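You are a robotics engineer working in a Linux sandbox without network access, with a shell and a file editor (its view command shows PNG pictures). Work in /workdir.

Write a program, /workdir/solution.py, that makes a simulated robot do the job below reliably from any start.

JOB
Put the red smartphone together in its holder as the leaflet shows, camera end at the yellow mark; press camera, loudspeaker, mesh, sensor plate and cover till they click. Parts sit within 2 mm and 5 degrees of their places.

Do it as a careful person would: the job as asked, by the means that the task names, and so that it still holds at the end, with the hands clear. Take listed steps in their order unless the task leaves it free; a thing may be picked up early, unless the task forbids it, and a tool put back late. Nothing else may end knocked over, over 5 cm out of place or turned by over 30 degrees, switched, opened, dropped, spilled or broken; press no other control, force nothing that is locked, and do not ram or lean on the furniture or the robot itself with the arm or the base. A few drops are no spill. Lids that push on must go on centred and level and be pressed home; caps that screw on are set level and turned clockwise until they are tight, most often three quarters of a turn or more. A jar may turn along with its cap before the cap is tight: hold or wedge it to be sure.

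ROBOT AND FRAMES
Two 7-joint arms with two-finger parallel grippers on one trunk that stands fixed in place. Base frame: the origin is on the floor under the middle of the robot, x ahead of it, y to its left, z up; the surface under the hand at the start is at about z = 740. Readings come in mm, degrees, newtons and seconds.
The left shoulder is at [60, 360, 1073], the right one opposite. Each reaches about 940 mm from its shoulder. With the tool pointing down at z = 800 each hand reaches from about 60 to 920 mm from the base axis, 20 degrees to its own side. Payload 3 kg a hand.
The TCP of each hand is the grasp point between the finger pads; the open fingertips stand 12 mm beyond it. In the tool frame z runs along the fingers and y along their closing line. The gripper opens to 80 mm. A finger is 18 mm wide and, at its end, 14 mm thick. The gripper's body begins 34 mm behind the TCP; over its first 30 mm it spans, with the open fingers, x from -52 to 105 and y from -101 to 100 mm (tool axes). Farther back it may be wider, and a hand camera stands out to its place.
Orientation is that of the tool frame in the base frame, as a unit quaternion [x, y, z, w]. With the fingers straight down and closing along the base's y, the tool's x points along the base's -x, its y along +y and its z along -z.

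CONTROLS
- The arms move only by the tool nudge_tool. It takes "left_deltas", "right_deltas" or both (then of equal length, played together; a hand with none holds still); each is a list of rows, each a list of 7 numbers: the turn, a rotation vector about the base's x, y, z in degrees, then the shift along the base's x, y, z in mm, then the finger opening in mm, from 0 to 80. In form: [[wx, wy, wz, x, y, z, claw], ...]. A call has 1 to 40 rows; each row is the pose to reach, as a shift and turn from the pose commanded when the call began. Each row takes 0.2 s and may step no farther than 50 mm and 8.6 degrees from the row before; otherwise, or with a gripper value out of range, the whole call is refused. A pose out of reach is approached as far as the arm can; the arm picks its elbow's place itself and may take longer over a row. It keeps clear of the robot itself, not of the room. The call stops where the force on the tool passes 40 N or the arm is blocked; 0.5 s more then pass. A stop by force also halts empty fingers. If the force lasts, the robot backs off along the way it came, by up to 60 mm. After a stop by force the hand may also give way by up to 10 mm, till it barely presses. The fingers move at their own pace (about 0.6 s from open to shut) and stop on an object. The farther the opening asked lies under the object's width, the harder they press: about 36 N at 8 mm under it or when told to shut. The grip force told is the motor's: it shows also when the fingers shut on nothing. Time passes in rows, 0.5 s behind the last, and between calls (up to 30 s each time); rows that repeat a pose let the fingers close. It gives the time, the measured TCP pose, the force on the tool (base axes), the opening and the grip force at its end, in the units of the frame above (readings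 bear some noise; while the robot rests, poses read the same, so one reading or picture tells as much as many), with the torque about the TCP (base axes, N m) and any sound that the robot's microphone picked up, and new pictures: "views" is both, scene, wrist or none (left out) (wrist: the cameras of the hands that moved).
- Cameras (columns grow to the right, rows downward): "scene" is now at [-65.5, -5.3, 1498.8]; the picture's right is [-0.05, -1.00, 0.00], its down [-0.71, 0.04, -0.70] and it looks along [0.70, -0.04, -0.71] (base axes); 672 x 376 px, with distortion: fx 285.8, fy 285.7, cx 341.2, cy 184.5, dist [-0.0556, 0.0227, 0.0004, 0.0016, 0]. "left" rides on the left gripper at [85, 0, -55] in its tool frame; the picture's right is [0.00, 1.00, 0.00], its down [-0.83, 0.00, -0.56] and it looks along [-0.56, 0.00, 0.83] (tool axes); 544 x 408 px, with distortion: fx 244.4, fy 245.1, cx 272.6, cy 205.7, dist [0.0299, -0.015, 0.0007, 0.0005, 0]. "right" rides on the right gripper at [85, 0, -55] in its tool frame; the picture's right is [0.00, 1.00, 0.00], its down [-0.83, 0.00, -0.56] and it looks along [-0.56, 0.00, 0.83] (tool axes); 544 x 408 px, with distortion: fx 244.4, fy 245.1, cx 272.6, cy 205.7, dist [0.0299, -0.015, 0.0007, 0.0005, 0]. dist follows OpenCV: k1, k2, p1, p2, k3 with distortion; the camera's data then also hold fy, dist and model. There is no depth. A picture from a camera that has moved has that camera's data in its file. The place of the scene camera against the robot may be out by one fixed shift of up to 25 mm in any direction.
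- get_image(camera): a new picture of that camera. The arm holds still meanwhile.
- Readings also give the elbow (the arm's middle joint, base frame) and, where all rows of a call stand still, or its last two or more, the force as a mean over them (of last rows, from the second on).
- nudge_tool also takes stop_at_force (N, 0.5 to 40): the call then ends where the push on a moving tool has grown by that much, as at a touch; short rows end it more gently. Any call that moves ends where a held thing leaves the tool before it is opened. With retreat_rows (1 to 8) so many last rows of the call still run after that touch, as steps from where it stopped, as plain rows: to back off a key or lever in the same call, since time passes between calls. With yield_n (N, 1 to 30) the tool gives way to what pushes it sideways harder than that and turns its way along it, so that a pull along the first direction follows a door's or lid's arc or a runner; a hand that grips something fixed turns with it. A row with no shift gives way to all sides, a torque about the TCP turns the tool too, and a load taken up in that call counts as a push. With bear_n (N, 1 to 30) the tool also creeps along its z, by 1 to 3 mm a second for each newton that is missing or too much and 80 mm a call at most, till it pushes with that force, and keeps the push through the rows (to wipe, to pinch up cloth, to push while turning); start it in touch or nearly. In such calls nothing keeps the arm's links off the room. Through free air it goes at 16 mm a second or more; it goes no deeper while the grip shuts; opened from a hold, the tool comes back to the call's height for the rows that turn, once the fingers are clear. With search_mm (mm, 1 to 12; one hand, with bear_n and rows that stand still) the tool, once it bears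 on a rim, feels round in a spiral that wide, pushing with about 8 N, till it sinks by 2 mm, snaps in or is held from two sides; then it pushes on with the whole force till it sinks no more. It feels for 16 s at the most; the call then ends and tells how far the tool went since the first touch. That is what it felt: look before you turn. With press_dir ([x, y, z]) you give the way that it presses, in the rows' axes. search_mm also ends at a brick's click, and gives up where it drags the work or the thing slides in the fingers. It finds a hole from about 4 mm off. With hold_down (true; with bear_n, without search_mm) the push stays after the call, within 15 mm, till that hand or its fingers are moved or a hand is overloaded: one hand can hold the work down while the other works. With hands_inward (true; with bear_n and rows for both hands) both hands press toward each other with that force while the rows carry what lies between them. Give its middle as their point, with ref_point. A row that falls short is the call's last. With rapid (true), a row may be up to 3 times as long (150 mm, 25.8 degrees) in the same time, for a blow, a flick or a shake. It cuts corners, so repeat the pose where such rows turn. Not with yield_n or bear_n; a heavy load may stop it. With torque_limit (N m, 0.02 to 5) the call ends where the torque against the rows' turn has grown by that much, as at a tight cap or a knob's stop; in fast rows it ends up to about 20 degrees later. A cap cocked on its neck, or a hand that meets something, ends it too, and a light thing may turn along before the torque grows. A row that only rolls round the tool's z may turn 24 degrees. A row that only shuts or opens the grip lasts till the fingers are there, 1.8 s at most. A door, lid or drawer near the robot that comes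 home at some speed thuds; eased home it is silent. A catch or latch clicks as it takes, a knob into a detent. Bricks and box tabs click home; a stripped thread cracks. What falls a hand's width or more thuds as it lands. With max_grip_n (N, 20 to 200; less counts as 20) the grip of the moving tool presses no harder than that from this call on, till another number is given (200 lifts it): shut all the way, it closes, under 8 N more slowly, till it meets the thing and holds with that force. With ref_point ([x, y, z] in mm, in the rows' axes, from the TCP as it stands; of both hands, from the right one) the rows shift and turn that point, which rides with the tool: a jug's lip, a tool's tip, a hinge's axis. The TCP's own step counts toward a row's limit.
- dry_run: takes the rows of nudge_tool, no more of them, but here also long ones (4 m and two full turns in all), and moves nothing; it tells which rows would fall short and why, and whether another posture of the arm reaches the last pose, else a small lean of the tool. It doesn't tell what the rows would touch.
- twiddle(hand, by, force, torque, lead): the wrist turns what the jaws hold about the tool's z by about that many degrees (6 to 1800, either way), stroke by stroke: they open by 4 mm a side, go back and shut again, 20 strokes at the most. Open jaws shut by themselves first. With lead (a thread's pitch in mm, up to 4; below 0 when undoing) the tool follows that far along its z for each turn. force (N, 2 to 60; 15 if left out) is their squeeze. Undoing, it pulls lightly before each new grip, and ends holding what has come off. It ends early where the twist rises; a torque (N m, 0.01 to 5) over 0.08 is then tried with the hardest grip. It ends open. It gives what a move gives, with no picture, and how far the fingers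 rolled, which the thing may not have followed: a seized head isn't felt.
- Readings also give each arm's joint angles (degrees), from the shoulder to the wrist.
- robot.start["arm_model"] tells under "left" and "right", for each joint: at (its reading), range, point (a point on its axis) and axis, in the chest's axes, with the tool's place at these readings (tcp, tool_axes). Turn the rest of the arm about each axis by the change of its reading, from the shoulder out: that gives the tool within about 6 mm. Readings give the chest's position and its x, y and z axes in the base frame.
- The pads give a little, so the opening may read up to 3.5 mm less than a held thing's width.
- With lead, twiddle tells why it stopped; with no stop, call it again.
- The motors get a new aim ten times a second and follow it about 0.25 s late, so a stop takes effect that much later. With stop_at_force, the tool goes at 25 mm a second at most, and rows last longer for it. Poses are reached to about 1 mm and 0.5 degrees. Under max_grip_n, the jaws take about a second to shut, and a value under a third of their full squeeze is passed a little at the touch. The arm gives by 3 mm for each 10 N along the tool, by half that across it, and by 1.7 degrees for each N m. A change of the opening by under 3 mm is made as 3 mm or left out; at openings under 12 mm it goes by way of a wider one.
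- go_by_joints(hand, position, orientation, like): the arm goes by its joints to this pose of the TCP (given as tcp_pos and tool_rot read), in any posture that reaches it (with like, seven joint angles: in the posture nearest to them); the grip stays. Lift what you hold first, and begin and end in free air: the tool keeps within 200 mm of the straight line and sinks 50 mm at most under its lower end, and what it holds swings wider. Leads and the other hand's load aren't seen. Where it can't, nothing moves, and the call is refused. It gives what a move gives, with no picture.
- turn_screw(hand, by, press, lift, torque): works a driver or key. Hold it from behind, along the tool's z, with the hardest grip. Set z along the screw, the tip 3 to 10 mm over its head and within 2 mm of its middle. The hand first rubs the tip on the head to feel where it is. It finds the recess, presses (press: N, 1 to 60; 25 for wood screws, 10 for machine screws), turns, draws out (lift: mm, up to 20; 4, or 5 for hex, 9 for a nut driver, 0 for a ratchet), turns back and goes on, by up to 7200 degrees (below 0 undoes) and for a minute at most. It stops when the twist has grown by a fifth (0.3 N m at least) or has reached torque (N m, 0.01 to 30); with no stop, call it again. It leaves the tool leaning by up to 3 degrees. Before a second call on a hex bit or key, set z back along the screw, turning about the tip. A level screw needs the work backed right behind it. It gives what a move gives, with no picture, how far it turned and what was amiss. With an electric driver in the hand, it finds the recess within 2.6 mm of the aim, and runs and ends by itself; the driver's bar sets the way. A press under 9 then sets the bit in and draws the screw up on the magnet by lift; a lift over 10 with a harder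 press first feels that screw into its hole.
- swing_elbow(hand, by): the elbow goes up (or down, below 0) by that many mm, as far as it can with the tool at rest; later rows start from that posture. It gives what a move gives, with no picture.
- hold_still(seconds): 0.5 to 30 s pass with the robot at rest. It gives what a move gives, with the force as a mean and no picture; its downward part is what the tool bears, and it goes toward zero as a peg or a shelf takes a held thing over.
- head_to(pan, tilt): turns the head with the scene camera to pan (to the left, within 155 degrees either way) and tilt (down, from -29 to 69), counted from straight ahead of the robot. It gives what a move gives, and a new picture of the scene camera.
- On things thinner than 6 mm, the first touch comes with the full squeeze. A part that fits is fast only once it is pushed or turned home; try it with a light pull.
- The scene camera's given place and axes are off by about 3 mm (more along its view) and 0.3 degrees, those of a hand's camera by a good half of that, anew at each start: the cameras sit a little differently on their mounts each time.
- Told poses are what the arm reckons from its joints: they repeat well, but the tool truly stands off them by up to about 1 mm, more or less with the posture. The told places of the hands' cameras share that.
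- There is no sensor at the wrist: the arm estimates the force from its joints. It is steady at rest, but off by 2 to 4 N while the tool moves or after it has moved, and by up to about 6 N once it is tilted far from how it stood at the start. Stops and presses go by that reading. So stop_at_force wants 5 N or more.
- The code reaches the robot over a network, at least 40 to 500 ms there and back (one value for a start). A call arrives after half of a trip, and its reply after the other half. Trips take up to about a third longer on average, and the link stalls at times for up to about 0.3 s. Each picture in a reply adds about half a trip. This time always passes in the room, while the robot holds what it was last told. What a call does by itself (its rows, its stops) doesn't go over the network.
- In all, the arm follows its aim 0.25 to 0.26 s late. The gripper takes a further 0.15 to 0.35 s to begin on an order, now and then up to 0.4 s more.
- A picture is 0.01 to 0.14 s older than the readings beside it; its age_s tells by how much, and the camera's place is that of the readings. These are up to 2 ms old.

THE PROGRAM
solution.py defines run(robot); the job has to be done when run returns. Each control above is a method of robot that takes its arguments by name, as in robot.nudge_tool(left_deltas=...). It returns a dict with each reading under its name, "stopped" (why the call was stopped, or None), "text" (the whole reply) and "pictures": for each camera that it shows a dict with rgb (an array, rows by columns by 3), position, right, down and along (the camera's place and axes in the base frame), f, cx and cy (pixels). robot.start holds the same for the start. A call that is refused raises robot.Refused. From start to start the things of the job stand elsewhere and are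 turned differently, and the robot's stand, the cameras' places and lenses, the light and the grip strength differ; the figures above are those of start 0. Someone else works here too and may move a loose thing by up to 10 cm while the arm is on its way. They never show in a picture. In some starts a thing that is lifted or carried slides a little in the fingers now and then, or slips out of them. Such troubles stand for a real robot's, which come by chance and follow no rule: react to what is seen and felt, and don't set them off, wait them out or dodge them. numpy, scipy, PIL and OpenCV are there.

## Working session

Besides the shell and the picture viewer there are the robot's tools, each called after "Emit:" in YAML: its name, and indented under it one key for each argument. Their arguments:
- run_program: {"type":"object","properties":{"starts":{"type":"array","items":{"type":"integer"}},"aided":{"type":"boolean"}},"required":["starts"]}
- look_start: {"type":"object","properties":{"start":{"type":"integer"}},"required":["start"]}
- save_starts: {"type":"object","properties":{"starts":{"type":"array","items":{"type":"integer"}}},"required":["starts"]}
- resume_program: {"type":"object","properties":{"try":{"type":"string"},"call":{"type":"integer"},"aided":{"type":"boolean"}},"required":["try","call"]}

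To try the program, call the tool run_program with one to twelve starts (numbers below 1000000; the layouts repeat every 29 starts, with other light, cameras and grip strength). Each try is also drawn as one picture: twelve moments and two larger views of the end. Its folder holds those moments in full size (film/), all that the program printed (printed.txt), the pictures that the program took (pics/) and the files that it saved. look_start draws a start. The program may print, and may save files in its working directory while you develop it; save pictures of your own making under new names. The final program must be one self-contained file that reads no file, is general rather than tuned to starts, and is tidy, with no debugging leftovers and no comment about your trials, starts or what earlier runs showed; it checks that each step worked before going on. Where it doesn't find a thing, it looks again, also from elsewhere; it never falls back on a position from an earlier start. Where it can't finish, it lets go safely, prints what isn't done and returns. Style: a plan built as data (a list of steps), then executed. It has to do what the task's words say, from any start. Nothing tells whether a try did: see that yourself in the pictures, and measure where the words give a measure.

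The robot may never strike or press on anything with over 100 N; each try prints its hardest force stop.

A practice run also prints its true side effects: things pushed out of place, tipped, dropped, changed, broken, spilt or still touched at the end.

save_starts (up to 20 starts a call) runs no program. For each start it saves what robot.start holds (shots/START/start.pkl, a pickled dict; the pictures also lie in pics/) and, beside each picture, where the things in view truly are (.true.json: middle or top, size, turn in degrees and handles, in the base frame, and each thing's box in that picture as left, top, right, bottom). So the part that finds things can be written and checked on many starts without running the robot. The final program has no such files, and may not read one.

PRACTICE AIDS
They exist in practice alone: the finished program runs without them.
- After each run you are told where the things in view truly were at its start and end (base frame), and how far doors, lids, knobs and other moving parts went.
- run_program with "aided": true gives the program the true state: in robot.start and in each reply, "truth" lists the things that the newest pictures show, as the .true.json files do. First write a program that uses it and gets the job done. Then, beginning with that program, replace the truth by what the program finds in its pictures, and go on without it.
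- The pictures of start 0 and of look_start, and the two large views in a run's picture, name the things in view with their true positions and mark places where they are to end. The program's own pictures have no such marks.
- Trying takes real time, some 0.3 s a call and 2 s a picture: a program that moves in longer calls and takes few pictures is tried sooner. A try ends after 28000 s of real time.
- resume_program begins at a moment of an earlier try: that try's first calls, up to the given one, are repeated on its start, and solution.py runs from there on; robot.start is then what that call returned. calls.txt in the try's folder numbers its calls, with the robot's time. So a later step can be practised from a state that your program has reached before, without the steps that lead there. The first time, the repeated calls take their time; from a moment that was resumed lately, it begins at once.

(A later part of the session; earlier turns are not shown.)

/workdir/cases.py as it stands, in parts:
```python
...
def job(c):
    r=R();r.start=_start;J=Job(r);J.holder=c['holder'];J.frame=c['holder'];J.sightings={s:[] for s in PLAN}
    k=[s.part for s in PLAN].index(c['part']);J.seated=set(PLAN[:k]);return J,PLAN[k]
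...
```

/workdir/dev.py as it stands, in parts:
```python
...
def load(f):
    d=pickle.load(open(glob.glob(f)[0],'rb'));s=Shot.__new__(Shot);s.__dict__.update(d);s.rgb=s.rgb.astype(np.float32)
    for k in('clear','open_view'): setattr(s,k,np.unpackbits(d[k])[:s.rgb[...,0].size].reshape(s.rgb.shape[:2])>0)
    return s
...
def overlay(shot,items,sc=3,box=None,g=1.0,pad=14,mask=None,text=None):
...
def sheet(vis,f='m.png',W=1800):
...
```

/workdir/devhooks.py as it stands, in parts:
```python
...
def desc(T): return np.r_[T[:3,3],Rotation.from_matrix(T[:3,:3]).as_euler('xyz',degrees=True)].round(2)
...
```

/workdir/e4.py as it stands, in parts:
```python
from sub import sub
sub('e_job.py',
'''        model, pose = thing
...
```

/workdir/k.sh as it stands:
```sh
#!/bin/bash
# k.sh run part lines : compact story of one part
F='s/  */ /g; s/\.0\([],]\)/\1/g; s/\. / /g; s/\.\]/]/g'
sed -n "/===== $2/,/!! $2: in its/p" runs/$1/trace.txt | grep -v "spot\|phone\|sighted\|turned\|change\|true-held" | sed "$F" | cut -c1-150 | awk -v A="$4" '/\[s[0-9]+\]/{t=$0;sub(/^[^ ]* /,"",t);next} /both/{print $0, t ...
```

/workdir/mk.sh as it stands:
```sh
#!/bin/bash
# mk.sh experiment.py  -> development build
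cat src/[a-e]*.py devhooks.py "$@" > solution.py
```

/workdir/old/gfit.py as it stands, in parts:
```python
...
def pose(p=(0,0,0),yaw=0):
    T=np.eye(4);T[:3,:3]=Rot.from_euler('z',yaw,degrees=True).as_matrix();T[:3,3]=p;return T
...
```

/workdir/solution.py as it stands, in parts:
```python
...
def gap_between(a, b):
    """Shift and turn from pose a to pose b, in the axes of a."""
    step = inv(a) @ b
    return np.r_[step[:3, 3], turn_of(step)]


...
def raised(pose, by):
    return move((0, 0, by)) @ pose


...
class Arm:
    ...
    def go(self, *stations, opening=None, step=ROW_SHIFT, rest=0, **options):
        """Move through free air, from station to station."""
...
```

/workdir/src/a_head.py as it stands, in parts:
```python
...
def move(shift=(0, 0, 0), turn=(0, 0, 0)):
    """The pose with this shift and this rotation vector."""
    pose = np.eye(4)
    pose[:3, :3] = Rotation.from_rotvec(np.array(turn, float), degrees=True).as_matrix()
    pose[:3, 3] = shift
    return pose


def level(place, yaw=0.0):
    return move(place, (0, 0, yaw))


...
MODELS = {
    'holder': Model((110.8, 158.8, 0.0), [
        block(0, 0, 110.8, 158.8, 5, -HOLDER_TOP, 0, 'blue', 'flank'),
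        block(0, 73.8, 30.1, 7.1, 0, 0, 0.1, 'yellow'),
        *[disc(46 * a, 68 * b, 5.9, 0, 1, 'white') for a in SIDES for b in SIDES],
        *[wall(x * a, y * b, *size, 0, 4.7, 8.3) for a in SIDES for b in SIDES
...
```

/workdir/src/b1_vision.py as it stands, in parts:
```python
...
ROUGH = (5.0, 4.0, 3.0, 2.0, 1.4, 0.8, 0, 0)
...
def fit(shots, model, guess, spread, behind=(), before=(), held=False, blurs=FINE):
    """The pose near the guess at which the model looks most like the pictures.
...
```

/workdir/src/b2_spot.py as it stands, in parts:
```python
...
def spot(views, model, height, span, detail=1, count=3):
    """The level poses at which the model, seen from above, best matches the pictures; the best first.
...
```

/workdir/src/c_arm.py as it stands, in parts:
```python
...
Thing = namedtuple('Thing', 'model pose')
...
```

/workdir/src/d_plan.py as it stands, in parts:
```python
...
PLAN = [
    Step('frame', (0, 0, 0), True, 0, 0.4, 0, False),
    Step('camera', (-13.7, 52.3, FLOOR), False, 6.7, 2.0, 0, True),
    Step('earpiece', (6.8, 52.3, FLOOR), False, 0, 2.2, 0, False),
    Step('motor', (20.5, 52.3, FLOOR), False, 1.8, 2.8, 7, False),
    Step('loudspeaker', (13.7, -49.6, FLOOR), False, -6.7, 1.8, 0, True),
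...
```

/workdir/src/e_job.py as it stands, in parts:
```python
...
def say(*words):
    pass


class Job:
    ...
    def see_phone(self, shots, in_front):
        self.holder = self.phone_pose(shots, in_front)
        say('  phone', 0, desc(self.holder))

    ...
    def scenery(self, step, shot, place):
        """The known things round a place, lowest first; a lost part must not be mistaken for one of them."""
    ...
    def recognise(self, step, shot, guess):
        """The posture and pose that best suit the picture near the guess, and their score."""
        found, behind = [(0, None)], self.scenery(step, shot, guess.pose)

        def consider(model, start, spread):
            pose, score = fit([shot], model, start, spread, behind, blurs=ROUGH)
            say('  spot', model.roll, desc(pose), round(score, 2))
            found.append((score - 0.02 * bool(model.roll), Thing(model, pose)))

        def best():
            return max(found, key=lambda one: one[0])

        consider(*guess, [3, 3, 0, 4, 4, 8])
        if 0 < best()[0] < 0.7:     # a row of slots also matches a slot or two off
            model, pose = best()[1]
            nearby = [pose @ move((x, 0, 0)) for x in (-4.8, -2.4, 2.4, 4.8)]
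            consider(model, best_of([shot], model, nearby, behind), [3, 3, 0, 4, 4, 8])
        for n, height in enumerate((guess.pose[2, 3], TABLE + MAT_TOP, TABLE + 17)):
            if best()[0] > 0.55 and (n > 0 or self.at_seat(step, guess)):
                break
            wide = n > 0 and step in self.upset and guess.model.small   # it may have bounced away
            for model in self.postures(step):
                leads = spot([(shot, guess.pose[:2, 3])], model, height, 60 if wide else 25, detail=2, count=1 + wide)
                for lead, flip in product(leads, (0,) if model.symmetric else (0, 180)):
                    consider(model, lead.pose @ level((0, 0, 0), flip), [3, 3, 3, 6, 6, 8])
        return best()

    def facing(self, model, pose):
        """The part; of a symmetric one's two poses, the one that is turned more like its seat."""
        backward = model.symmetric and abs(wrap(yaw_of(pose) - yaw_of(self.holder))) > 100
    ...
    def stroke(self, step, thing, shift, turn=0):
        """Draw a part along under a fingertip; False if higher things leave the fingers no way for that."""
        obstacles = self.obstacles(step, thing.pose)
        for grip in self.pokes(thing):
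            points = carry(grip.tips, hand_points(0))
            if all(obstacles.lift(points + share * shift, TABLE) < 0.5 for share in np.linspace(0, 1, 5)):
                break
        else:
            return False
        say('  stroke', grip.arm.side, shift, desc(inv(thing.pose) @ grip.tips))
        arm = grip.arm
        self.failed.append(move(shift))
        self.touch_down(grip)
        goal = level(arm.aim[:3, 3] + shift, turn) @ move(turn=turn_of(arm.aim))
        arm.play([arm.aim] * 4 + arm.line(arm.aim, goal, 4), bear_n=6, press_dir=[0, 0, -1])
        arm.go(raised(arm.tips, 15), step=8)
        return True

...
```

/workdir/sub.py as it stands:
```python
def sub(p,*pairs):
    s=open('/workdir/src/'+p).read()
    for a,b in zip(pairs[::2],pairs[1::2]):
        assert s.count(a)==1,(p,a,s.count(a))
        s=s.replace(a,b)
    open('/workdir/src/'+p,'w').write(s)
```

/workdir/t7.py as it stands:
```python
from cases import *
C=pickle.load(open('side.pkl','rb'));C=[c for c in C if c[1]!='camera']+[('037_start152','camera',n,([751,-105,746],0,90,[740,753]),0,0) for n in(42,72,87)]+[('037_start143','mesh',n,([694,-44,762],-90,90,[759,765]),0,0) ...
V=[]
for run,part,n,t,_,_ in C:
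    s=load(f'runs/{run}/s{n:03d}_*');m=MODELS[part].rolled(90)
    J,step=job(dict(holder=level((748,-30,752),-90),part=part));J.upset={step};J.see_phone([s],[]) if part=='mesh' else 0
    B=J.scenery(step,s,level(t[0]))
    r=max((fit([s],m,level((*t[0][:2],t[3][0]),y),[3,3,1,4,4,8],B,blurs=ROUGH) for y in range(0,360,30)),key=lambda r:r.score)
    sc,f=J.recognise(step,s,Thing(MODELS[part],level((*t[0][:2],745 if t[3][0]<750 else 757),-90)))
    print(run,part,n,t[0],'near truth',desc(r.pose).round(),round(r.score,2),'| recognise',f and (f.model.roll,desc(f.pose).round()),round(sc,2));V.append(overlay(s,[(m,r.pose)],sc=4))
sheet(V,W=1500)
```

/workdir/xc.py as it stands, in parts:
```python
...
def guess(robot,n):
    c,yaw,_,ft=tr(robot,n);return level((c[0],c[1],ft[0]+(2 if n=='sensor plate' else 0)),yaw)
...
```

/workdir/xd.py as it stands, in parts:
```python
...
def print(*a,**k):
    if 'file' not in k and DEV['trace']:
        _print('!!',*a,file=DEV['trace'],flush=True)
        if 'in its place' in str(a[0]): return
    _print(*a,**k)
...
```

```bash
cd /workdir && python - <<'E'
from sub import sub
sub('e_job.py',
"""                leads = spot([(shot, guess.pose[:2, 3])], model, height, 60 if wide else 25, detail=2, count=1 + wide)
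                for lead, flip in product(leads, (0,) if model.symmetric else (0, 180)):
                    consider(model, lead.pose @ level((0, 0, 0), flip), [3, 3, 3, 6, 6, 8])
""","""                leads = spot([(shot, guess.pose[:2, 3])], model, height, 60 if wide else 25, detail=2, count=1 + wide)
                starts = [lead.pose for lead in leads]
                if n == 0 and model is not guess.model:     # it may have rolled over where it was put
                    starts.append(guess.pose @ level((0, 0, 0), 90 * (abs(model.size[1] - guess.model.size[1]) > 0.1)))
                for start, flip in product(starts, (0,) if model.symmetric else (0, 180)):
                    consider(model, start @ level((0, 0, 0), flip), [3, 3, 3, 6, 6, 8])
""")
E
sed -i 's/745 if t\[3\]\[0\]<750 else 757/745 if t[3][0]<750 else 759/' t7.py; python t7.py 2>&1 | tail -7; python aside.py 0 5 28 2>&1 | head -5
```

```text
037_start135 earpiece 90 [573.0, -61.0, 746.0] near truth [577. -58. 742.   9.  12. -88.] 0.57 | recognise (90, array([578., -57., 745.,  14.,  16., -86.])) 0.5
037_start143 mesh 94 [694.0, -44.0, 762.0] near truth [694. -42. 759.   0.   2.   0.] 0.52 | recognise (90, array([693., -42., 758.,   1.,   8.,   0.])) 0.5
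037_start152 camera 42 [751, -105, 746] near truth [ 749. -107.  743.   -5.  -10.  -89.] 0.19 | recognise (180, array([811., -53., 742.,  11.,  20., 103.])) 0.11
037_start152 camera 72 [751, -105, 746] near truth [ 750. -107.  741.   -3.  -10.  -89.] 0.26 | recognise None 0
037_start152 camera 87 [751, -105, 746] near truth [ 750. -107.  741.    1.  -11.  -90.] 0.31 | recognise (180, array([ 750., -104.,  744.,    3.,   -5.,   95.])) 0.1
037_start143 mesh 104 [694, -44, 762] near truth [694. -43. 759.   1.   1.   0.] 0.34 | recognise (180, array([695., -44., 759.,  -4.,  24.,  -4.])) 0.35
037_start143 mesh 111 [694, -44, 762] near truth [697. -42. 758.  -2.   3.  -1.] 0.22 | recognise (90, array([697., -42., 757.,   1.,   4.,  -1.])) 0.22
0 []
5 []
28 []
0 66 0.434878887
frame [((-120, 25), 1), ((-120, 75), 1), ((30, -150), 3), ((30, -125), 1)]
```

View /workdir/m.png

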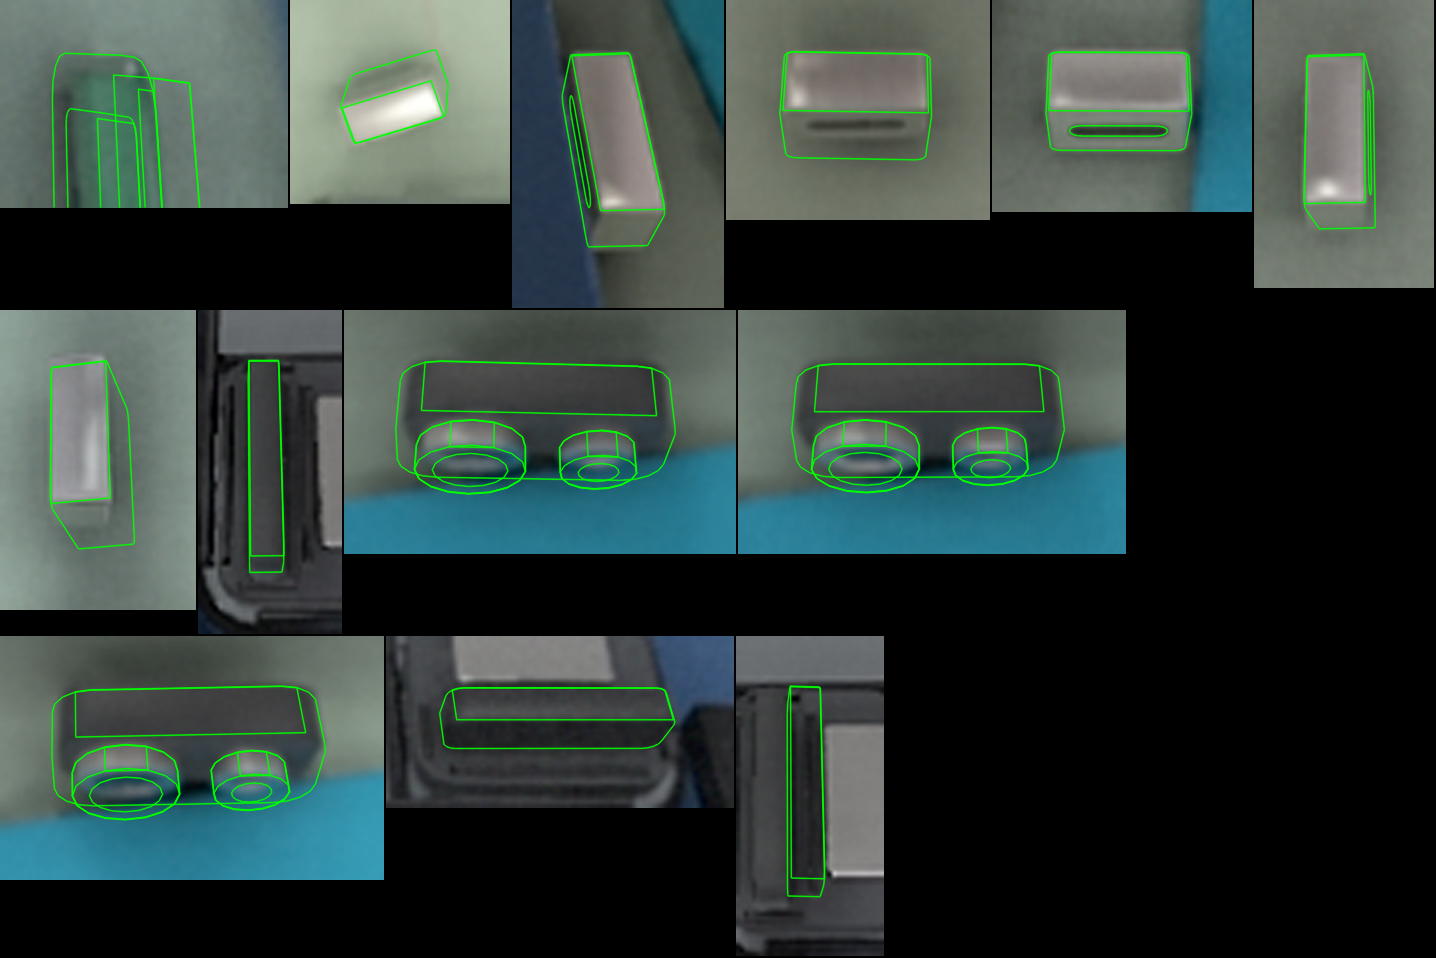

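```bash
cd /workdir && python - <<'E'
from sub import sub
sub('e_job.py',
"bear_n=6, press_dir=[0, 0, -1])\n        arm.go(raised(arm.tips, 15), step=8)",
"bear_n=6, press_dir=[0, 0, -1], stop_at_force=22)\n        say('  stroked', arm.reply['stopped'], gap_between(goal, arm.tips))\n        arm.go(raised(arm.tips, 15), step=8)")
E
./mk.sh xd.py xf.py; python -c "import ast;ast.parse(open('solution.py').read())"; df -h . | tail -1; du -sh runs
```

```text
/dev/vda        252G   12G   70G  14% /
9.8G	runs
```

Emit:
run_program:
  starts: [143,152,135,131]
  aided: true

```text
start 143: the program ran to its end; ended at 1010 s after 349 calls; force stops 0; side effects: none; picture: runs/040_start143/film.png
truly, at the start (base frame, mm): compact phone frame middle [767.0, 193.0, 752.0], turned -86.0 degrees; earpiece middle [624.0, -234.0, 752.0], turned -90.0 degrees; vibration motor middle [574.0, -232.0, 752.0], turned -96.0 degrees; charging port board middle [676.0, -236.0, 752.0], turned -96.0 degrees; small main board middle [781.0, -241.0, 752.0], turned -91.0 degrees; compact battery middle [769.0, -158.0, 753.0], turned -95.0 degrees; twin camera middle [695.0, -155.0, 753.0], turned -97.0 degrees; loudspeaker middle [639.0, -153.0, 752.0], turned -90.0 degrees; slotted speaker mesh middle [583.0, -150.0, 751.0], turned -93.0 degrees; fingerprint sensor plate middle [728.0, -239.0, 750.0], turned -95.0 degrees; compact back cover middle [603.0, -8.0, 745.0], turned -57.0 degrees; parts mat middle [769.0, 149.0, 745.0], turned -88.0 degrees; new small screen middle [640.0, -370.0, 752.0], turned -90.0 degrees; parts mat middle [677.0, -196.0, 745.0], turned -93.0 degrees; parts mat middle [728.0, -370.0, 745.0], turned -90.0 degrees; keypad middle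 [712.0, -505.0, 762.0], turned -90.0 degrees
truly, at the end (base frame, mm): compact phone frame middle [748.0, -30.0, 754.0], turned -90.0 degrees; compact battery middle [738.0, -29.0, 758.0], turned -90.0 degrees; compact back cover middle [748.0, -30.0, 759.0], turned -90.0 degrees; new small screen middle [640.0, -370.0, 752.0], turned -90.0 degrees; keypad middle [712.0, -505.0, 762.0], turned -90.0 degrees; parts mat middle [728.0, -370.0, 745.0], turned -90.0 degrees; front cover middle [738.0, -505.0, 760.0], turned -90.0 degrees; cracked small screen middle [764.0, -505.0, 760.0], turned -90.0 degrees; red scrap tray middle [738.0, -635.0, 751.0], turned -90.0 degrees; parts mat middle [679.0, -197.0, 745.0], turned -92.0 degrees
frame: the left arm stopped in row 0: the held thing left the tool; trying again
camera: the right arm stopped in row 0: the held thing left the tool; trying again
earpiece: the right arm stopped in row 0: the held thing left the tool; trying again
motor: the right arm stopped in row 0: the held thing left the tool; trying again
main board: the right arm stopped in row 0: the held thing left the tool; trying again
sensor plate: the right arm stopped in row 0: the held thing left the tool; trying again
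cover: the right arm stopped in row 0: the held thing left the tool; trying again
calls 349 real 792

start 152: the program ran to its end; ended at 1795 s after 529 calls; force stops 0; side effects: none; picture: runs/040_start152/film.png
truly, at the start (base frame, mm): compact phone frame middle [733.0, 173.0, 752.0], turned -84.0 degrees; earpiece middle [683.0, -241.0, 752.0], turned -79.0 degrees; vibration motor middle [633.0, -248.0, 752.0], turned -85.0 degrees; charging port board middle [734.0, -234.0, 752.0], turned -85.0 degrees; small main board middle [839.0, -220.0, 752.0], turned -80.0 degrees; compact battery middle [812.0, -141.0, 753.0], turned -84.0 degrees; twin camera middle [739.0, -151.0, 753.0], turned -86.0 degrees; loudspeaker middle [684.0, -158.0, 752.0], turned -79.0 degrees; slotted speaker mesh middle [628.0, -166.0, 751.0], turned -82.0 degrees; fingerprint sensor plate middle [786.0, -227.0, 750.0], turned -84.0 degrees; compact back cover middle [619.0, 57.0, 747.0], turned 126.0 degrees; new small screen middle [640.0, -370.0, 752.0], turned -90.0 degrees; parts mat middle [736.0, 129.0, 745.0], turned -86.0 degrees; parts mat middle [728.0, -370.0, 745.0], turned -90.0 degrees; keypad middle [712.0, -505.0, 762.0], turned -90.0 degrees; parts mat middle [729.0, -195.0, 745.0], turned -82.0 degrees
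truly, at the end (base frame, mm): compact phone frame middle [748.0, -30.0, 754.0], turned -90.0 degrees; earpiece middle [800.0, -37.0, 758.0], turned -90.0 degrees; vibration motor middle [800.0, -50.0, 758.0], turned -90.0 degrees; small main board middle [780.0, -30.0, 757.0], turned -90.0 degrees; compact battery middle [738.0, -30.0, 758.0], turned -90.0 degrees; twin camera middle [800.0, -16.0, 759.0], turned -90.0 degrees; fingerprint sensor plate middle [780.0, -30.0, 760.0], turned -90.0 degrees; compact back cover middle [748.0, -30.0, 759.0], turned -90.0 degrees; new small screen middle [640.0, -370.0, 752.0], turned -90.0 degrees; keypad middle [712.0, -505.0, 762.0], turned -90.0 degrees; parts mat middle [728.0, -370.0, 745.0], turned -90.0 degrees; front cover middle [738.0, -505.0, 760.0], turned -90.0 degrees; cracked small screen middle [764.0, -505.0, 760.0], turned -90.0 degrees; red scrap tray middle [738.0, -635.0, 751.0], turned -90.0 degrees; parts mat middle [730.0, -194.0, 745.0], turned -82.0 degrees
frame: the left arm stopped in row 0: the held thing left the tool; trying again
camera: the right arm stopped in row 0: the held thing left the tool; trying again
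earpiece: the right arm stopped in row 0: the held thing left the tool; trying again
motor: the right arm stopped in row 0: the held thing left the tool; trying again
loudspeaker: the right arm stopped in row 0: the held thing left the tool; trying again
sensor plate: the right arm stopped in row 0: the held thing left the tool; trying again
battery: the right arm stopped in row 0: the held thing left the tool; trying again
cover: the right arm stopped in row 0: the held thing left the tool; trying again
calls 529 real 1526

start 135: the program ran to its end; ended at 1010 s after 371 calls; force stops 1, the hardest at 40 N; side effects: none; picture: runs/040_start135/film.png
truly, at the start (base frame, mm): compact phone frame middle [719.0, 191.0, 752.0], turned -89.0 degrees; earpiece middle [687.0, -248.0, 752.0], turned -78.0 degrees; vibration motor middle [638.0, -256.0, 752.0], turned -84.0 degrees; charging port board middle [739.0, -240.0, 752.0], turned -84.0 degrees; small main board middle [844.0, -224.0, 752.0], turned -79.0 degrees; compact battery middle [815.0, -146.0, 753.0], turned -83.0 degrees; twin camera middle [742.0, -157.0, 753.0], turned -85.0 degrees; loudspeaker middle [687.0, -165.0, 752.0], turned -78.0 degrees; slotted speaker mesh middle [632.0, -174.0, 751.0], turned -81.0 degrees; fingerprint sensor plate middle [790.0, -232.0, 750.0], turned -83.0 degrees; compact back cover middle [614.0, -13.0, 745.0], turned 17.0 degrees; parts mat middle [718.0, 147.0, 745.0], turned -91.0 degrees; new small screen middle [640.0, -370.0, 752.0], turned -90.0 degrees; parts mat middle [733.0, -201.0, 745.0], turned -81.0 degrees; parts mat middle [728.0, -370.0, 745.0], turned -90.0 degrees
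truly, at the end (base frame, mm): compact phone frame middle [748.0, -30.0, 754.0], turned -90.0 degrees; earpiece middle [800.0, -36.0, 758.0], turned -90.0 degrees; vibration motor middle [800.0, -50.0, 758.0], turned -90.0 degrees; charging port board middle [698.0, -16.0, 757.0], turned -90.0 degrees; small main board middle [780.0, -29.0, 757.0], turned -90.0 degrees; compact battery middle [738.0, -30.0, 758.0], turned -90.0 degrees; twin camera middle [800.0, -16.0, 759.0], turned -88.0 degrees; loudspeaker middle [698.0, -43.0, 758.0], turned -90.0 degrees; slotted speaker mesh middle [694.0, -43.0, 761.0], turned -90.0 degrees; fingerprint sensor plate middle [780.0, -29.0, 760.0], turned -90.0 degrees; compact back cover middle [748.0, -30.0, 759.0], turned -90.0 degrees; new small screen middle [640.0, -370.0, 752.0], turned -90.0 degrees; keypad middle [712.0, -505.0, 762.0], turned -90.0 degrees; parts mat middle [728.0, -370.0, 745.0], turned -90.0 degrees; front cover middle [738.0, -505.0, 760.0], turned -90.0 degrees; cracked small screen middle [764.0, -505.0, 760.0], turned -90.0 degrees
frame: the left arm stopped in row 0: the held thing left the tool; trying again
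camera: the right arm stopped in row 0: the held thing left the tool; trying again
earpiece: the right arm stopped in row 0: the held thing left the tool; trying again
motor: the right arm stopped in row 0: the held thing left the tool; trying again
loudspeaker: the right arm stopped in row 0: the held thing left the tool; trying again
mesh: the right arm stopped in row 0: the held thing left the tool; trying again
port board: the right arm stopped in row 0: the held thing left the tool; trying again
main board: the right arm stopped in row 0: the held thing left the tool; trying again
battery: the right arm stopped in row 0: the held thing left the tool; trying again
cover: the right arm stopped in row 0: the held thing left the tool; trying again
calls 371 real 907

start 131: the program ran to its end; ended at 2089 s after 603 calls; force stops 0; side effects: none; picture: runs/040_start131/film.png
truly, at the start (base frame, mm): compact phone frame middle [728.0, 289.0, 752.0], turned -88.0 degrees; earpiece middle [686.0, -123.0, 752.0], turned -90.0 degrees; vibration motor middle [636.0, -120.0, 752.0], turned -96.0 degrees; charging port board middle [738.0, -126.0, 752.0], turned -96.0 degrees; small main board middle [844.0, -131.0, 752.0], turned -91.0 degrees; compact battery middle [833.0, -49.0, 753.0], turned -95.0 degrees; twin camera middle [759.0, -45.0, 753.0], turned -97.0 degrees; loudspeaker middle [703.0, -41.0, 752.0], turned -90.0 degrees; slotted speaker mesh middle [647.0, -38.0, 751.0], turned -93.0 degrees; fingerprint sensor plate middle [790.0, -128.0, 750.0], turned -95.0 degrees; compact back cover middle [602.0, 128.0, 745.0], turned -13.0 degrees; new small screen middle [640.0, -270.0, 752.0], turned -90.0 degrees; parts mat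 middle [728.0, 245.0, 745.0], turned -90.0 degrees; parts mat middle [728.0, -270.0, 745.0], turned -90.0 degrees; keypad middle [712.0, -405.0, 762.0], turned -90.0 degrees; front cover middle [738.0, -405.0, 760.0], turned -90.0 degrees
truly, at the end (base frame, mm): compact phone frame middle [748.0, 70.0, 754.0], turned -90.0 degrees; small main board middle [797.0, 7.0, 748.0], turned -180.0 degrees; compact back cover middle [748.0, 70.0, 760.0], turned -90.0 degrees; keypad middle [712.0, -405.0, 762.0], turned -90.0 degrees; new small screen middle [640.0, -270.0, 752.0], turned -90.0 degrees; front cover middle [738.0, -405.0, 760.0], turned -90.0 degrees; cracked small screen middle [764.0, -405.0, 760.0], turned -90.0 degrees; red scrap tray middle [738.0, -535.0, 751.0], turned -90.0 degrees; parts mat middle [728.0, -270.0, 745.0], turned -90.0 degrees; parts mat middle [728.0, 245.0, 745.0], turned -90.0 degrees
camera: the left arm stopped in row 0: the held thing left the tool; trying again
motor: the left arm stopped in row 0: the held thing left the tool; trying again
loudspeaker: the left arm stopped in row 0: the held thing left the tool; trying again
mesh: the left arm stopped in row 0: the held thing left the tool; trying again
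port board: the right arm stopped in row 0: the held thing left the tool; trying again
main board: the right arm stopped in row 0: the held thing left the tool; trying again
FAILED the main board was not found [808.0, -8.0, 752.0] -91.0 26
sensor plate: the right arm stopped in row 0: the held thing left the tool; trying again
sensor plate: the fingers did not get down beside it; trying again
sensor plate: the fingers did not get down beside it; trying again
sensor plate: the fingers did not get down beside it; trying again
sensor plate: the fingers did not get down beside it; trying again
sensor plate: the fingers did not get down beside it; trying again
sensor plate: the fingers did not get down beside it; trying again
sensor plate: the fingers closed to 31.0 mm on it; trying again
sensor plate: the fingers closed to 8.7 mm on it; trying again
FAILED the sensor plate could not be seated [780.0, 68.0, 756.0] -90.0 2
battery: the fingers closed to 29.4 mm on it; trying again
battery: the right arm stopped in row 0: the held thing left the tool; trying again
cover: the left arm stopped in row 0: the held thing left the tool; trying again
calls 603 real 1821
```

```bash
cd /workdir && for s in 143 152 135 131; do echo == $s; grep -c go_by_joints runs/040_start$s/log.txt; grep "stroke" runs/040_start$s/trace.txt | cut -c1-170 | head -12; grep "stopped in" runs/040_start$s/log.txt | grep -v "left the tool" | sed 's/.*J \[/[/' | cut -c1-200 | head -5; done; ./k.sh 040_start131 "main board" 50 1
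```

```text
== 143
1
#221   stroke right [ 0.13 -3.66 -0.  ] [ 0.    0.    4.3  -4.37 -1.36 87.57]
#224   stroked None [ 0.85  2.23 -3.02  0.35 -0.11  0.27]
[16, 44, 12, 105, -15, 32, -53] right joints allow a turn about the tool's z of: [210.0, -180.0] | stopped in row 6 (right hand): the force on the tool changed by as much as was asked; the commanded p
[-2, 43, 23, 114, -4, 21, -72] right joints allow a turn about the tool's z of: [230.0, -170.0] | stopped in row 5 (right hand): the force on the tool changed by as much as was asked; the commanded po
== 152
0
#233   stroke right [-12.97   0.9    0.  ] [  6.74  -0.04  17.06   0.    40.   179.66]
#236   stroked None [ 5.66  0.53 -7.59  0.32  0.13 -0.06]
[2, 52, 30, 97, -37, 41, -129] right joints allow a turn about the tool's z of: [300.0, -90.0] | stopped in row 5 (right hand): the force on the tool changed by as much as was asked; the commanded pos
[37, 70, 10, 54, -35, 86, -35] left joints allow a turn about the tool's z of: [180.0, -160.0] | stopped in row 7 (left hand): the force on the tool changed by as much as was asked; the commanded pose
== 135
0
#41   stroke right [-32.45  -1.85   0.  ] [ 0.    0.    4.8  11.69 -0.03 90.13]
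#44   stroked stopped in row 6 (right hand): the force on the tool passed its limit at 40 N (the readings are from after the stop); the commanded pose is now the measured
#50   stroke right [-2.03 32.44  0.  ] [-0.    0.    4.8  10.67 -0.03 90.19]
#53   stroked None [  1.23 -12.59 -10.     0.34  -0.23  -0.11]
#59   stroke left [-18.32  26.85   0.  ] [ 0.    0.    4.8  -4.78  0.03 90.35]
#62   stroked None [ 2.55 -2.61 -4.92 -0.57 -0.34 -0.06]
[28, 72, 5, 48, -6, 60, 33] right joints allow a turn about the tool's z of: [90.0, -250.0] | stops so far: 1, the hardest at 40 N | stopped in row 6 (right hand): the force on the tool passed its lim
[24, 44, 9, 104, -11, 32, -50] right joints allow a turn about the tool's z of: [210.0, -180.0] | stops so far: 1, the hardest at 40 N | stopped in row 6 (right hand): the force on the tool changed by
== 131
0
#430   stroke left [2.24 2.3  0.  ] [-0.    0.    2.65  1.45  0.31 90.53]
#434   stroked None [-0.13 -2.31 -3.46 -0.   -0.34 -0.05]
#456   stroke left [-0.44  3.96  0.  ] [-0.    0.    2.65  2.14  0.03 90.52]
#459   stroked None [ 0.75 -3.09 -5.32 -0.57 -0.23 -0.15]
[14, 75, 18, 47, -4, 54, -74] right joints allow a turn about the tool's z of: [200.0, -140.0] | stopped in row 9 (right hand): the force on the tool changed by as much as was asked; the commanded pos
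[14, 73, 16, 51, 6, 51, -80] right joints allow a turn about the tool's z of: [210.0, -140.0] | stopped in row 9 (right hand): the force on the tool changed by as much as was asked; the commanded pose
[18, 46, 12, 104, 10, 24, -72] right joints allow a turn about the tool's z of: [220.0, -180.0] | stopped in row 5 (right hand): the force on the tool changed by as much as was asked; the commanded po
[19, 41, 9, 111, -13, 30, -53] left joints allow a turn about the tool's z of: [180.0, -210.0] | stopped in row 7 (left hand): the force on the tool changed by as much as was asked; the commanded pose
#160 ===== main board real 283
#163 above right 0 [ 843.8 -132 749.3 -0.83 -2.05 -91.29] 0.78 [s069] ([844, -131, 752], -91, 0, [750, 754])
#164 both 0 [ 843.77 -132.04 749.74 -0.51 -0.44 -91.2 ] 0.73 lift [0.19 0.1 ] [s070] ([844, -131, 752], -91, 0, [750, 754])
#167 at grip right [ 0 0 3.41 0 20 -90 ] 0 62 0 [ 0.25 -0.27 0.1 -0.13 -0.17 -0.06]
#168 gap 47.1
#168 held [ 0.03 0.02 0.18 -2.14 0 0 ] 0.45
#170 DROP at [782.8, 46, 787.9]
!! main board: the right arm stopped in row 0: the held thing left the tool; trying again
#175 above left 0 [810.13 -14.77 742.28 5.77 3.44 -86.53] 0.13 [s072] ([808, -8, 752], -91, 26, [740, 765])
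#185 above right 90 [857.27 -67.73 758.13 -2.25 7.54 4.3 ] 0.2 [s081] ([808, -8, 752], -91, 26, [740, 765])
#186 above right None None 0 [s082] ([808, -8, 752], -91, 26, [740, 765])
#189 above left None None 0 [s083] ([808, -8, 752], -91, 26, [740, 765])
#190 above left 180 [789.9 23.17 754.7 3.52 -13.65 -93.46] 0.33 [s084] ([808, -8, 752], -91, 26, [740, 765])
#192 above left 0 [817.3 12.18 730.87 -7.22 26.86 88.44] 0.26 [s085] ([808, -8, 752], -91, 26, [740, 765])
#193 both 180 [789.02 22.7 755.9 -0.19 -16.77 -91.74] -0.44 lift [3.17 0.08] [s086] ([808, -8, 752], -91, 26, [740, 765])
#194 above left None None 0 [s087] ([808, -8, 752], -91, 26, [740, 765])
#196 above left None None 0 [s088] ([808, -8, 752], -91, 26, [740, 765])
#198 above left None None 0 [s089] ([808, -8, 752], -91, 26, [740, 765])
#208 above right 90 [846.64 10.52 757.55 2.02 8.06 16.11] 0.17 [s098] ([808, -8, 752], -91, 26, [740, 765])
#210 above left 0 [816.27 -13.56 744.1 11.69 -27.49 -93.09] 0.18 [s099] ([808, -8, 752], -91, 26, [740, 765])
#212 above left None None 0 [s100] ([808, -8, 752], -91, 26, [740, 765])
#214 above left 180 [737.69 116.31 743.02 0.01 -0.21 89.41] 0.28 [s101] ([808, -8, 752], -91, 26, [740, 765])
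#215 above left None None 0 [s102] ([808, -8, 752], -91, 26, [740, 765])
#216 above left None None 0 [s103] ([808, -8, 752], -91, 26, [740, 765])
#217 above left None None 0 [s104] ([808, -8, 752], -91, 26, [740, 765])
#227 above right 90 [886 -29.32 743.92 2.36 -0.68 15.48] 0.18 [s113] ([808, -8, 752], -91, 26, [740, 765])
#228 above right 180 [649.94 77.49 758.8 -1.57 18.83 1.83] 0.14 [s114] ([808, -8, 752], -91, 26, [740, 765])
#230 above left None None 0 [s115] ([808, -8, 752], -91, 26, [740, 765])
#231 above left 180 [822.48 -9.28 755.75 -5.04 -7.17 98.41] 0.14 [s116] ([808, -8, 752], -91, 26, [740, 765])
#232 above left 180 [819.54 -11.11 763.73 13.75 25.87 88.91] 0.15 [s117] ([808, -8, 752], -91, 26, [740, 765])
#233 above left 0 [800.38 0.49 740.99 32.89 3.42 169.49] 0.02 [s118] ([808, -8, 752], -91, 26, [740, 765])
#234 above left None None 0 [s119] ([808, -8, 752], -91, 26, [740, 765])
#244 above right 90 [852.87 -39.91 758.95 -1.87 1.4 5.61] 0.2 [s128] ([808, -8, 752], -91, 26, [740, 765])
#246 above left 180 [775.27 -6.83 766.38 2.59 20.94 25.81] 0.1 [s129] ([808, -8, 752], -91, 26, [740, 765])
#247 above left None None 0 [s130] ([808, -8, 752], -91, 26, [740, 765])
#248 above left None None 0 [s131] ([808, -8, 752], -91, 26, [740, 765])
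#249 above left 180 [788.97 24.69 750.45 4.29 12.81 92.62] 0.22 [s132] ([808, -8, 752], -91, 26, [740, 765])
#251 above left None None 0 [s133] ([808, -8, 752], -91, 26, [740, 765])
#252 above left None None 0 [s134] ([808, -8, 752], -91, 26, [740, 765])
!! FAILED the main board was not found [808, -8, 752] -91.0 26
!! main board: in its place
```

```bash
cd /workdir && python - <<'E'
import re
for s in (143,152,135,131):
    J={'left':[],'right':[]}
    for l in open(f'runs/040_start{s}/log.txt'):
        m=re.match(r'#(\d+) (\w+) (\w+).* J \[([^\]]*)\]',l)
        if m and m[2]!='get_image':
            j=[int(x) for x in m[4].split(',')]
            if len(j)==7: J[m[3]].append((int(m[1]),m[2],j))
    for k,v in J.items():
        print(s,k,'j3 every 12:',[x[2][2] for x in v[::12]],'reset at',[x[0] for x in v if x[1]=='go_by_joints'])
E
```

```text
143 left j3 every 12: [-8, 4, 45, 30] reset at []
143 right j3 every 12: [-8, 11, 11, -6, 19, 22, 23, 12, 10, 12, 16, 12, -3, 18, 13, -1, 0, 23, -7, -7, 6, -6, -7, -5, 1, -5] reset at [112]
152 left j3 every 12: [-12, 3, 4, 1, 0, -2, 7, 23, 23, 24, 12] reset at []
152 right j3 every 12: [-4, 6, 10, 5, -4, -18, 0, -9, 14, 15, -12, -8, -20, 19, -17, 15, 0, -19, -28, -11, -8, -26, -8, -8, -9, -22, 4, -11, -9, -8, -10, -13, 4, -2] reset at []
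135 left j3 every 12: [-11, 4, 3, 2, -10, -5] reset at []
135 right j3 every 12: [-9, 4, 4, 6, -14, -6, 22, 18, 21, 15, 13, 10, 17, 16, 0, 3, 8, 9, -3, -8, -9, -7, 11, -7, 9, -6] reset at []
131 left j3 every 12: [-7, 3, 17, 4, 15, 17, 14, 18, 18, 16, 0, 13, -5, 6, 13, -4, -4, 0, 13, 27, 0, 0, 0, 15, -11, -2, -10, -11, -2, 13, -6, 10, -6] reset at []
131 right j3 every 12: [-9, 11, 14, 1, 11, 18, 23, 13, 4, 18, -5, 16, -6, -12, 22, 23, -14, 12] reset at []
```

```bash
cd /workdir && cat vs.py; python vs.py 040_start131 72 99 116 117
```

```text
from dev import *
T=[]
for a in sys.argv[2:]:
    s=load(f'runs/{sys.argv[1] if ":" not in a else a.split(":")[0]}/s{int(a.split(":")[-1]):03d}_*');im=(255*np.clip(s.rgb/255,0,1)**.7).astype(np.uint8)[::-1,::-1].copy()
    cv2.putText(im,a,(3,14),0,.5,(255,255,0),1,cv2.LINE_AA);T.append(im)
sheet(T,W=1650)
```

View /workdir/m.png

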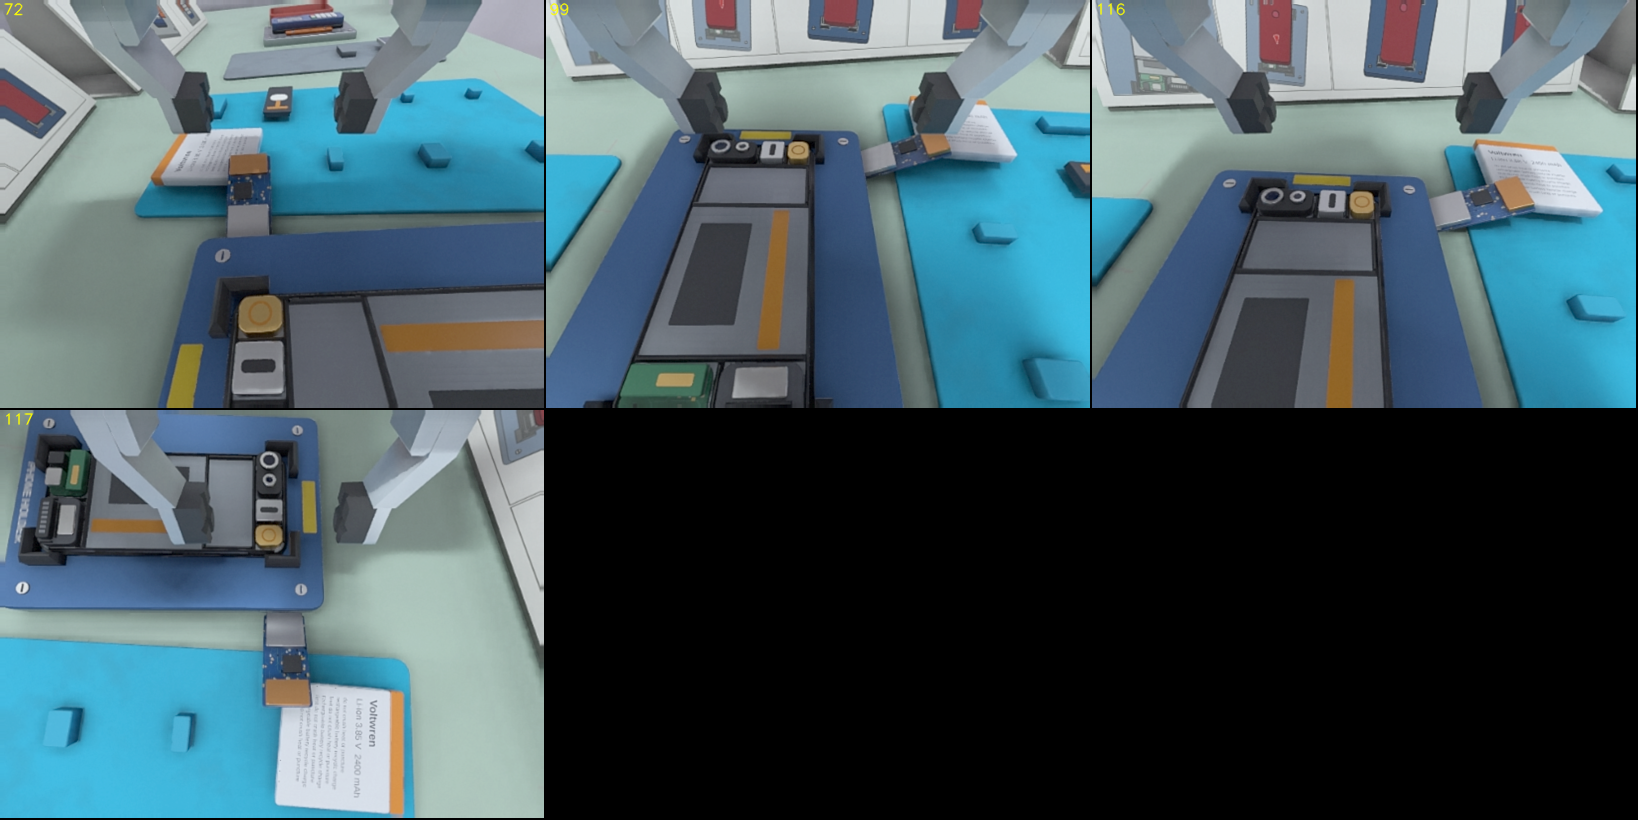

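```bash
cd /workdir && cat cases.py | head -40; cat > t41.py <<'E'
from cases import *
run='040_start131';m=MODELS['main board']
V=[]
for n in (72,99,116,117,85):
    s=load(f'runs/{run}/s{n:03d}_*')
    J,step=job(dict(holder=level((748,70,752),-90),part='main board'));J.upset={step};J.see_phone([s],[])
    J.sightings[PLAN[9]]=[level((833,-49,750),-95)]
    T=level((808,-8,752),-91)@move(turn=(0,-26,0))@move((0,0,-1.75))
    B=J.scenery(step,s,T)
    r=fit([s],m,T,[3,3,1,4,4,8],B,blurs=ROUGH)
    sc,f=J.recognise(step,s,Thing(m,level((812,-5,745),-90)))
    print(n,len(B),'near truth',desc(r.pose).round(),round(r.score,2),'| recognise',f and (f.model.roll,desc(f.pose).round()),round(sc,2));V.append(overlay(s,B+[(m,r.pose)],sc=4,pad=30))
sheet(V,W=1700)
E
python t41.py
```

```text
from dev import *
import re
def pose_of(txt):
    v=np.array(txt.split(),float);T=np.eye(4);T[:3,:3]=Rotation.from_euler('xyz',v[3:],degrees=True).as_matrix();T[:3,3]=v[:3];return T
class R: pass
_start=pickle.load(open('shots/0/start.pkl','rb'))
def job(c):
    r=R();r.start=_start;J=Job(r);J.holder=c['holder'];J.frame=c['holder'];J.sightings={s:[] for s in PLAN}
    k=[s.part for s in PLAN].index(c['part']);J.seated=set(PLAN[:k]);return J,PLAN[k]
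def cases(*runs):
    out=[]
    for f in sorted(sum((glob.glob(f'runs/{a}*/trace.txt') for a in runs),[])):
        run=f.split('/')[1];part=None;shots=[];holder=None;seen=None;lead=None;ab=None
        for l in open(f):
            if '=====' in l: part=l.split('===== ')[1].split(' real')[0]
            if 'upsetting' in l: part=l.split('upsetting ')[1].strip()
            if (m:=re.search(r'holder [\d.]+ (.*)',l)):
                e=re.findall(r'array\(\[(.*?)\]\), (?:np.float64\()?(-?[\d.]+)',m.group(1));holder=pose_of(max(e,key=lambda x:float(x[1]))[0].replace(',',' '))
            if (m:=re.search(r'phone \d \[(.*?)\]',l)): holder=pose_of(m.group(1))
            if (m:=re.search(r'\[s(\d+)\] \((.*)\)',l)): shots.append((int(m.group(1)),eval(m.group(2))))
            if (m:=re.search(r' lead \[(.*?)\]',l)): lead=pose_of(m.group(1))
            if (m:=re.search(r'above \w+ (\d+) \[(.*?)\] (-?[\d.]+)',l)): ab=(int(m.group(1)),pose_of(m.group(2)),float(m.group(3)))
            if (m:=re.search(r'both (\d+) \[(.*?)\] (-?[\d.]+)',l)):
                out.append(dict(run=run,part=part,holder=holder,lead=lead,above=shots[-2][0],beside=shots[-1][0],truth=shots[-1][1],seen=ab,roll=int(m.group(1)),pose=pose_of(m.group(2)),score=float(m.group(3))))
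    return out
def shots_of(c): return [load(f"runs/{c['run']}/s{c[k]:03d}_*") for k in('above','beside')]
def err(c,model,pose):
    mid=carry(pose,(0,0,(model.top+model.foot)/2));return (mid-np.array(c['truth'][0]))@pose[:3,:3]
if __name__=='__main__':
    C=cases(*sys.argv[1:]);print(len(C))
    for c in C:
        m=MODELS[c['part']];m=m.rolled(c['roll']) if c['roll'] else m;e=err(c,m,c['pose'])
        if np.abs(e[:2]).max()>1.8 and np.abs(e).max()<25 or (np.abs(e).max()<25 and abs(wrap(yaw_of(c['pose'])-c['truth'][1]))>5 and not m.symmetric and not c['roll']): print(c['run'],c['part'],c['above'],c['roll'],e,c['score'],c['truth'],round(yaw_of(c['pose'])))
72 9 near truth [809. -11. 749.   0. -28. -91.] 0.4 | recognise (0, array([809., -12., 745.,   3.,   3., -87.])) 0.24
99 8 near truth [812. -12. 748.   7. -30. -93.] 0.32 | recognise (0, array([823., -16., 739.,  11., -27., -90.])) 0.24
116 9 near truth [812. -13. 747.   3. -25. -90.] 0.34 | recognise (0, array([814., -15., 745.,   4., -24., -89.])) 0.29
117 9 near truth [808. -10. 750.  -1. -26. -91.] 0.53 | recognise (0, array([809.,  -9., 745.,   2., -12., -90.])) 0.29
85 8 near truth [810. -11. 749.   3. -27. -93.] 0.21 | recognise (90, array([844.,   6., 757.,  -5.,   4.,  -3.])) 0.18
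```

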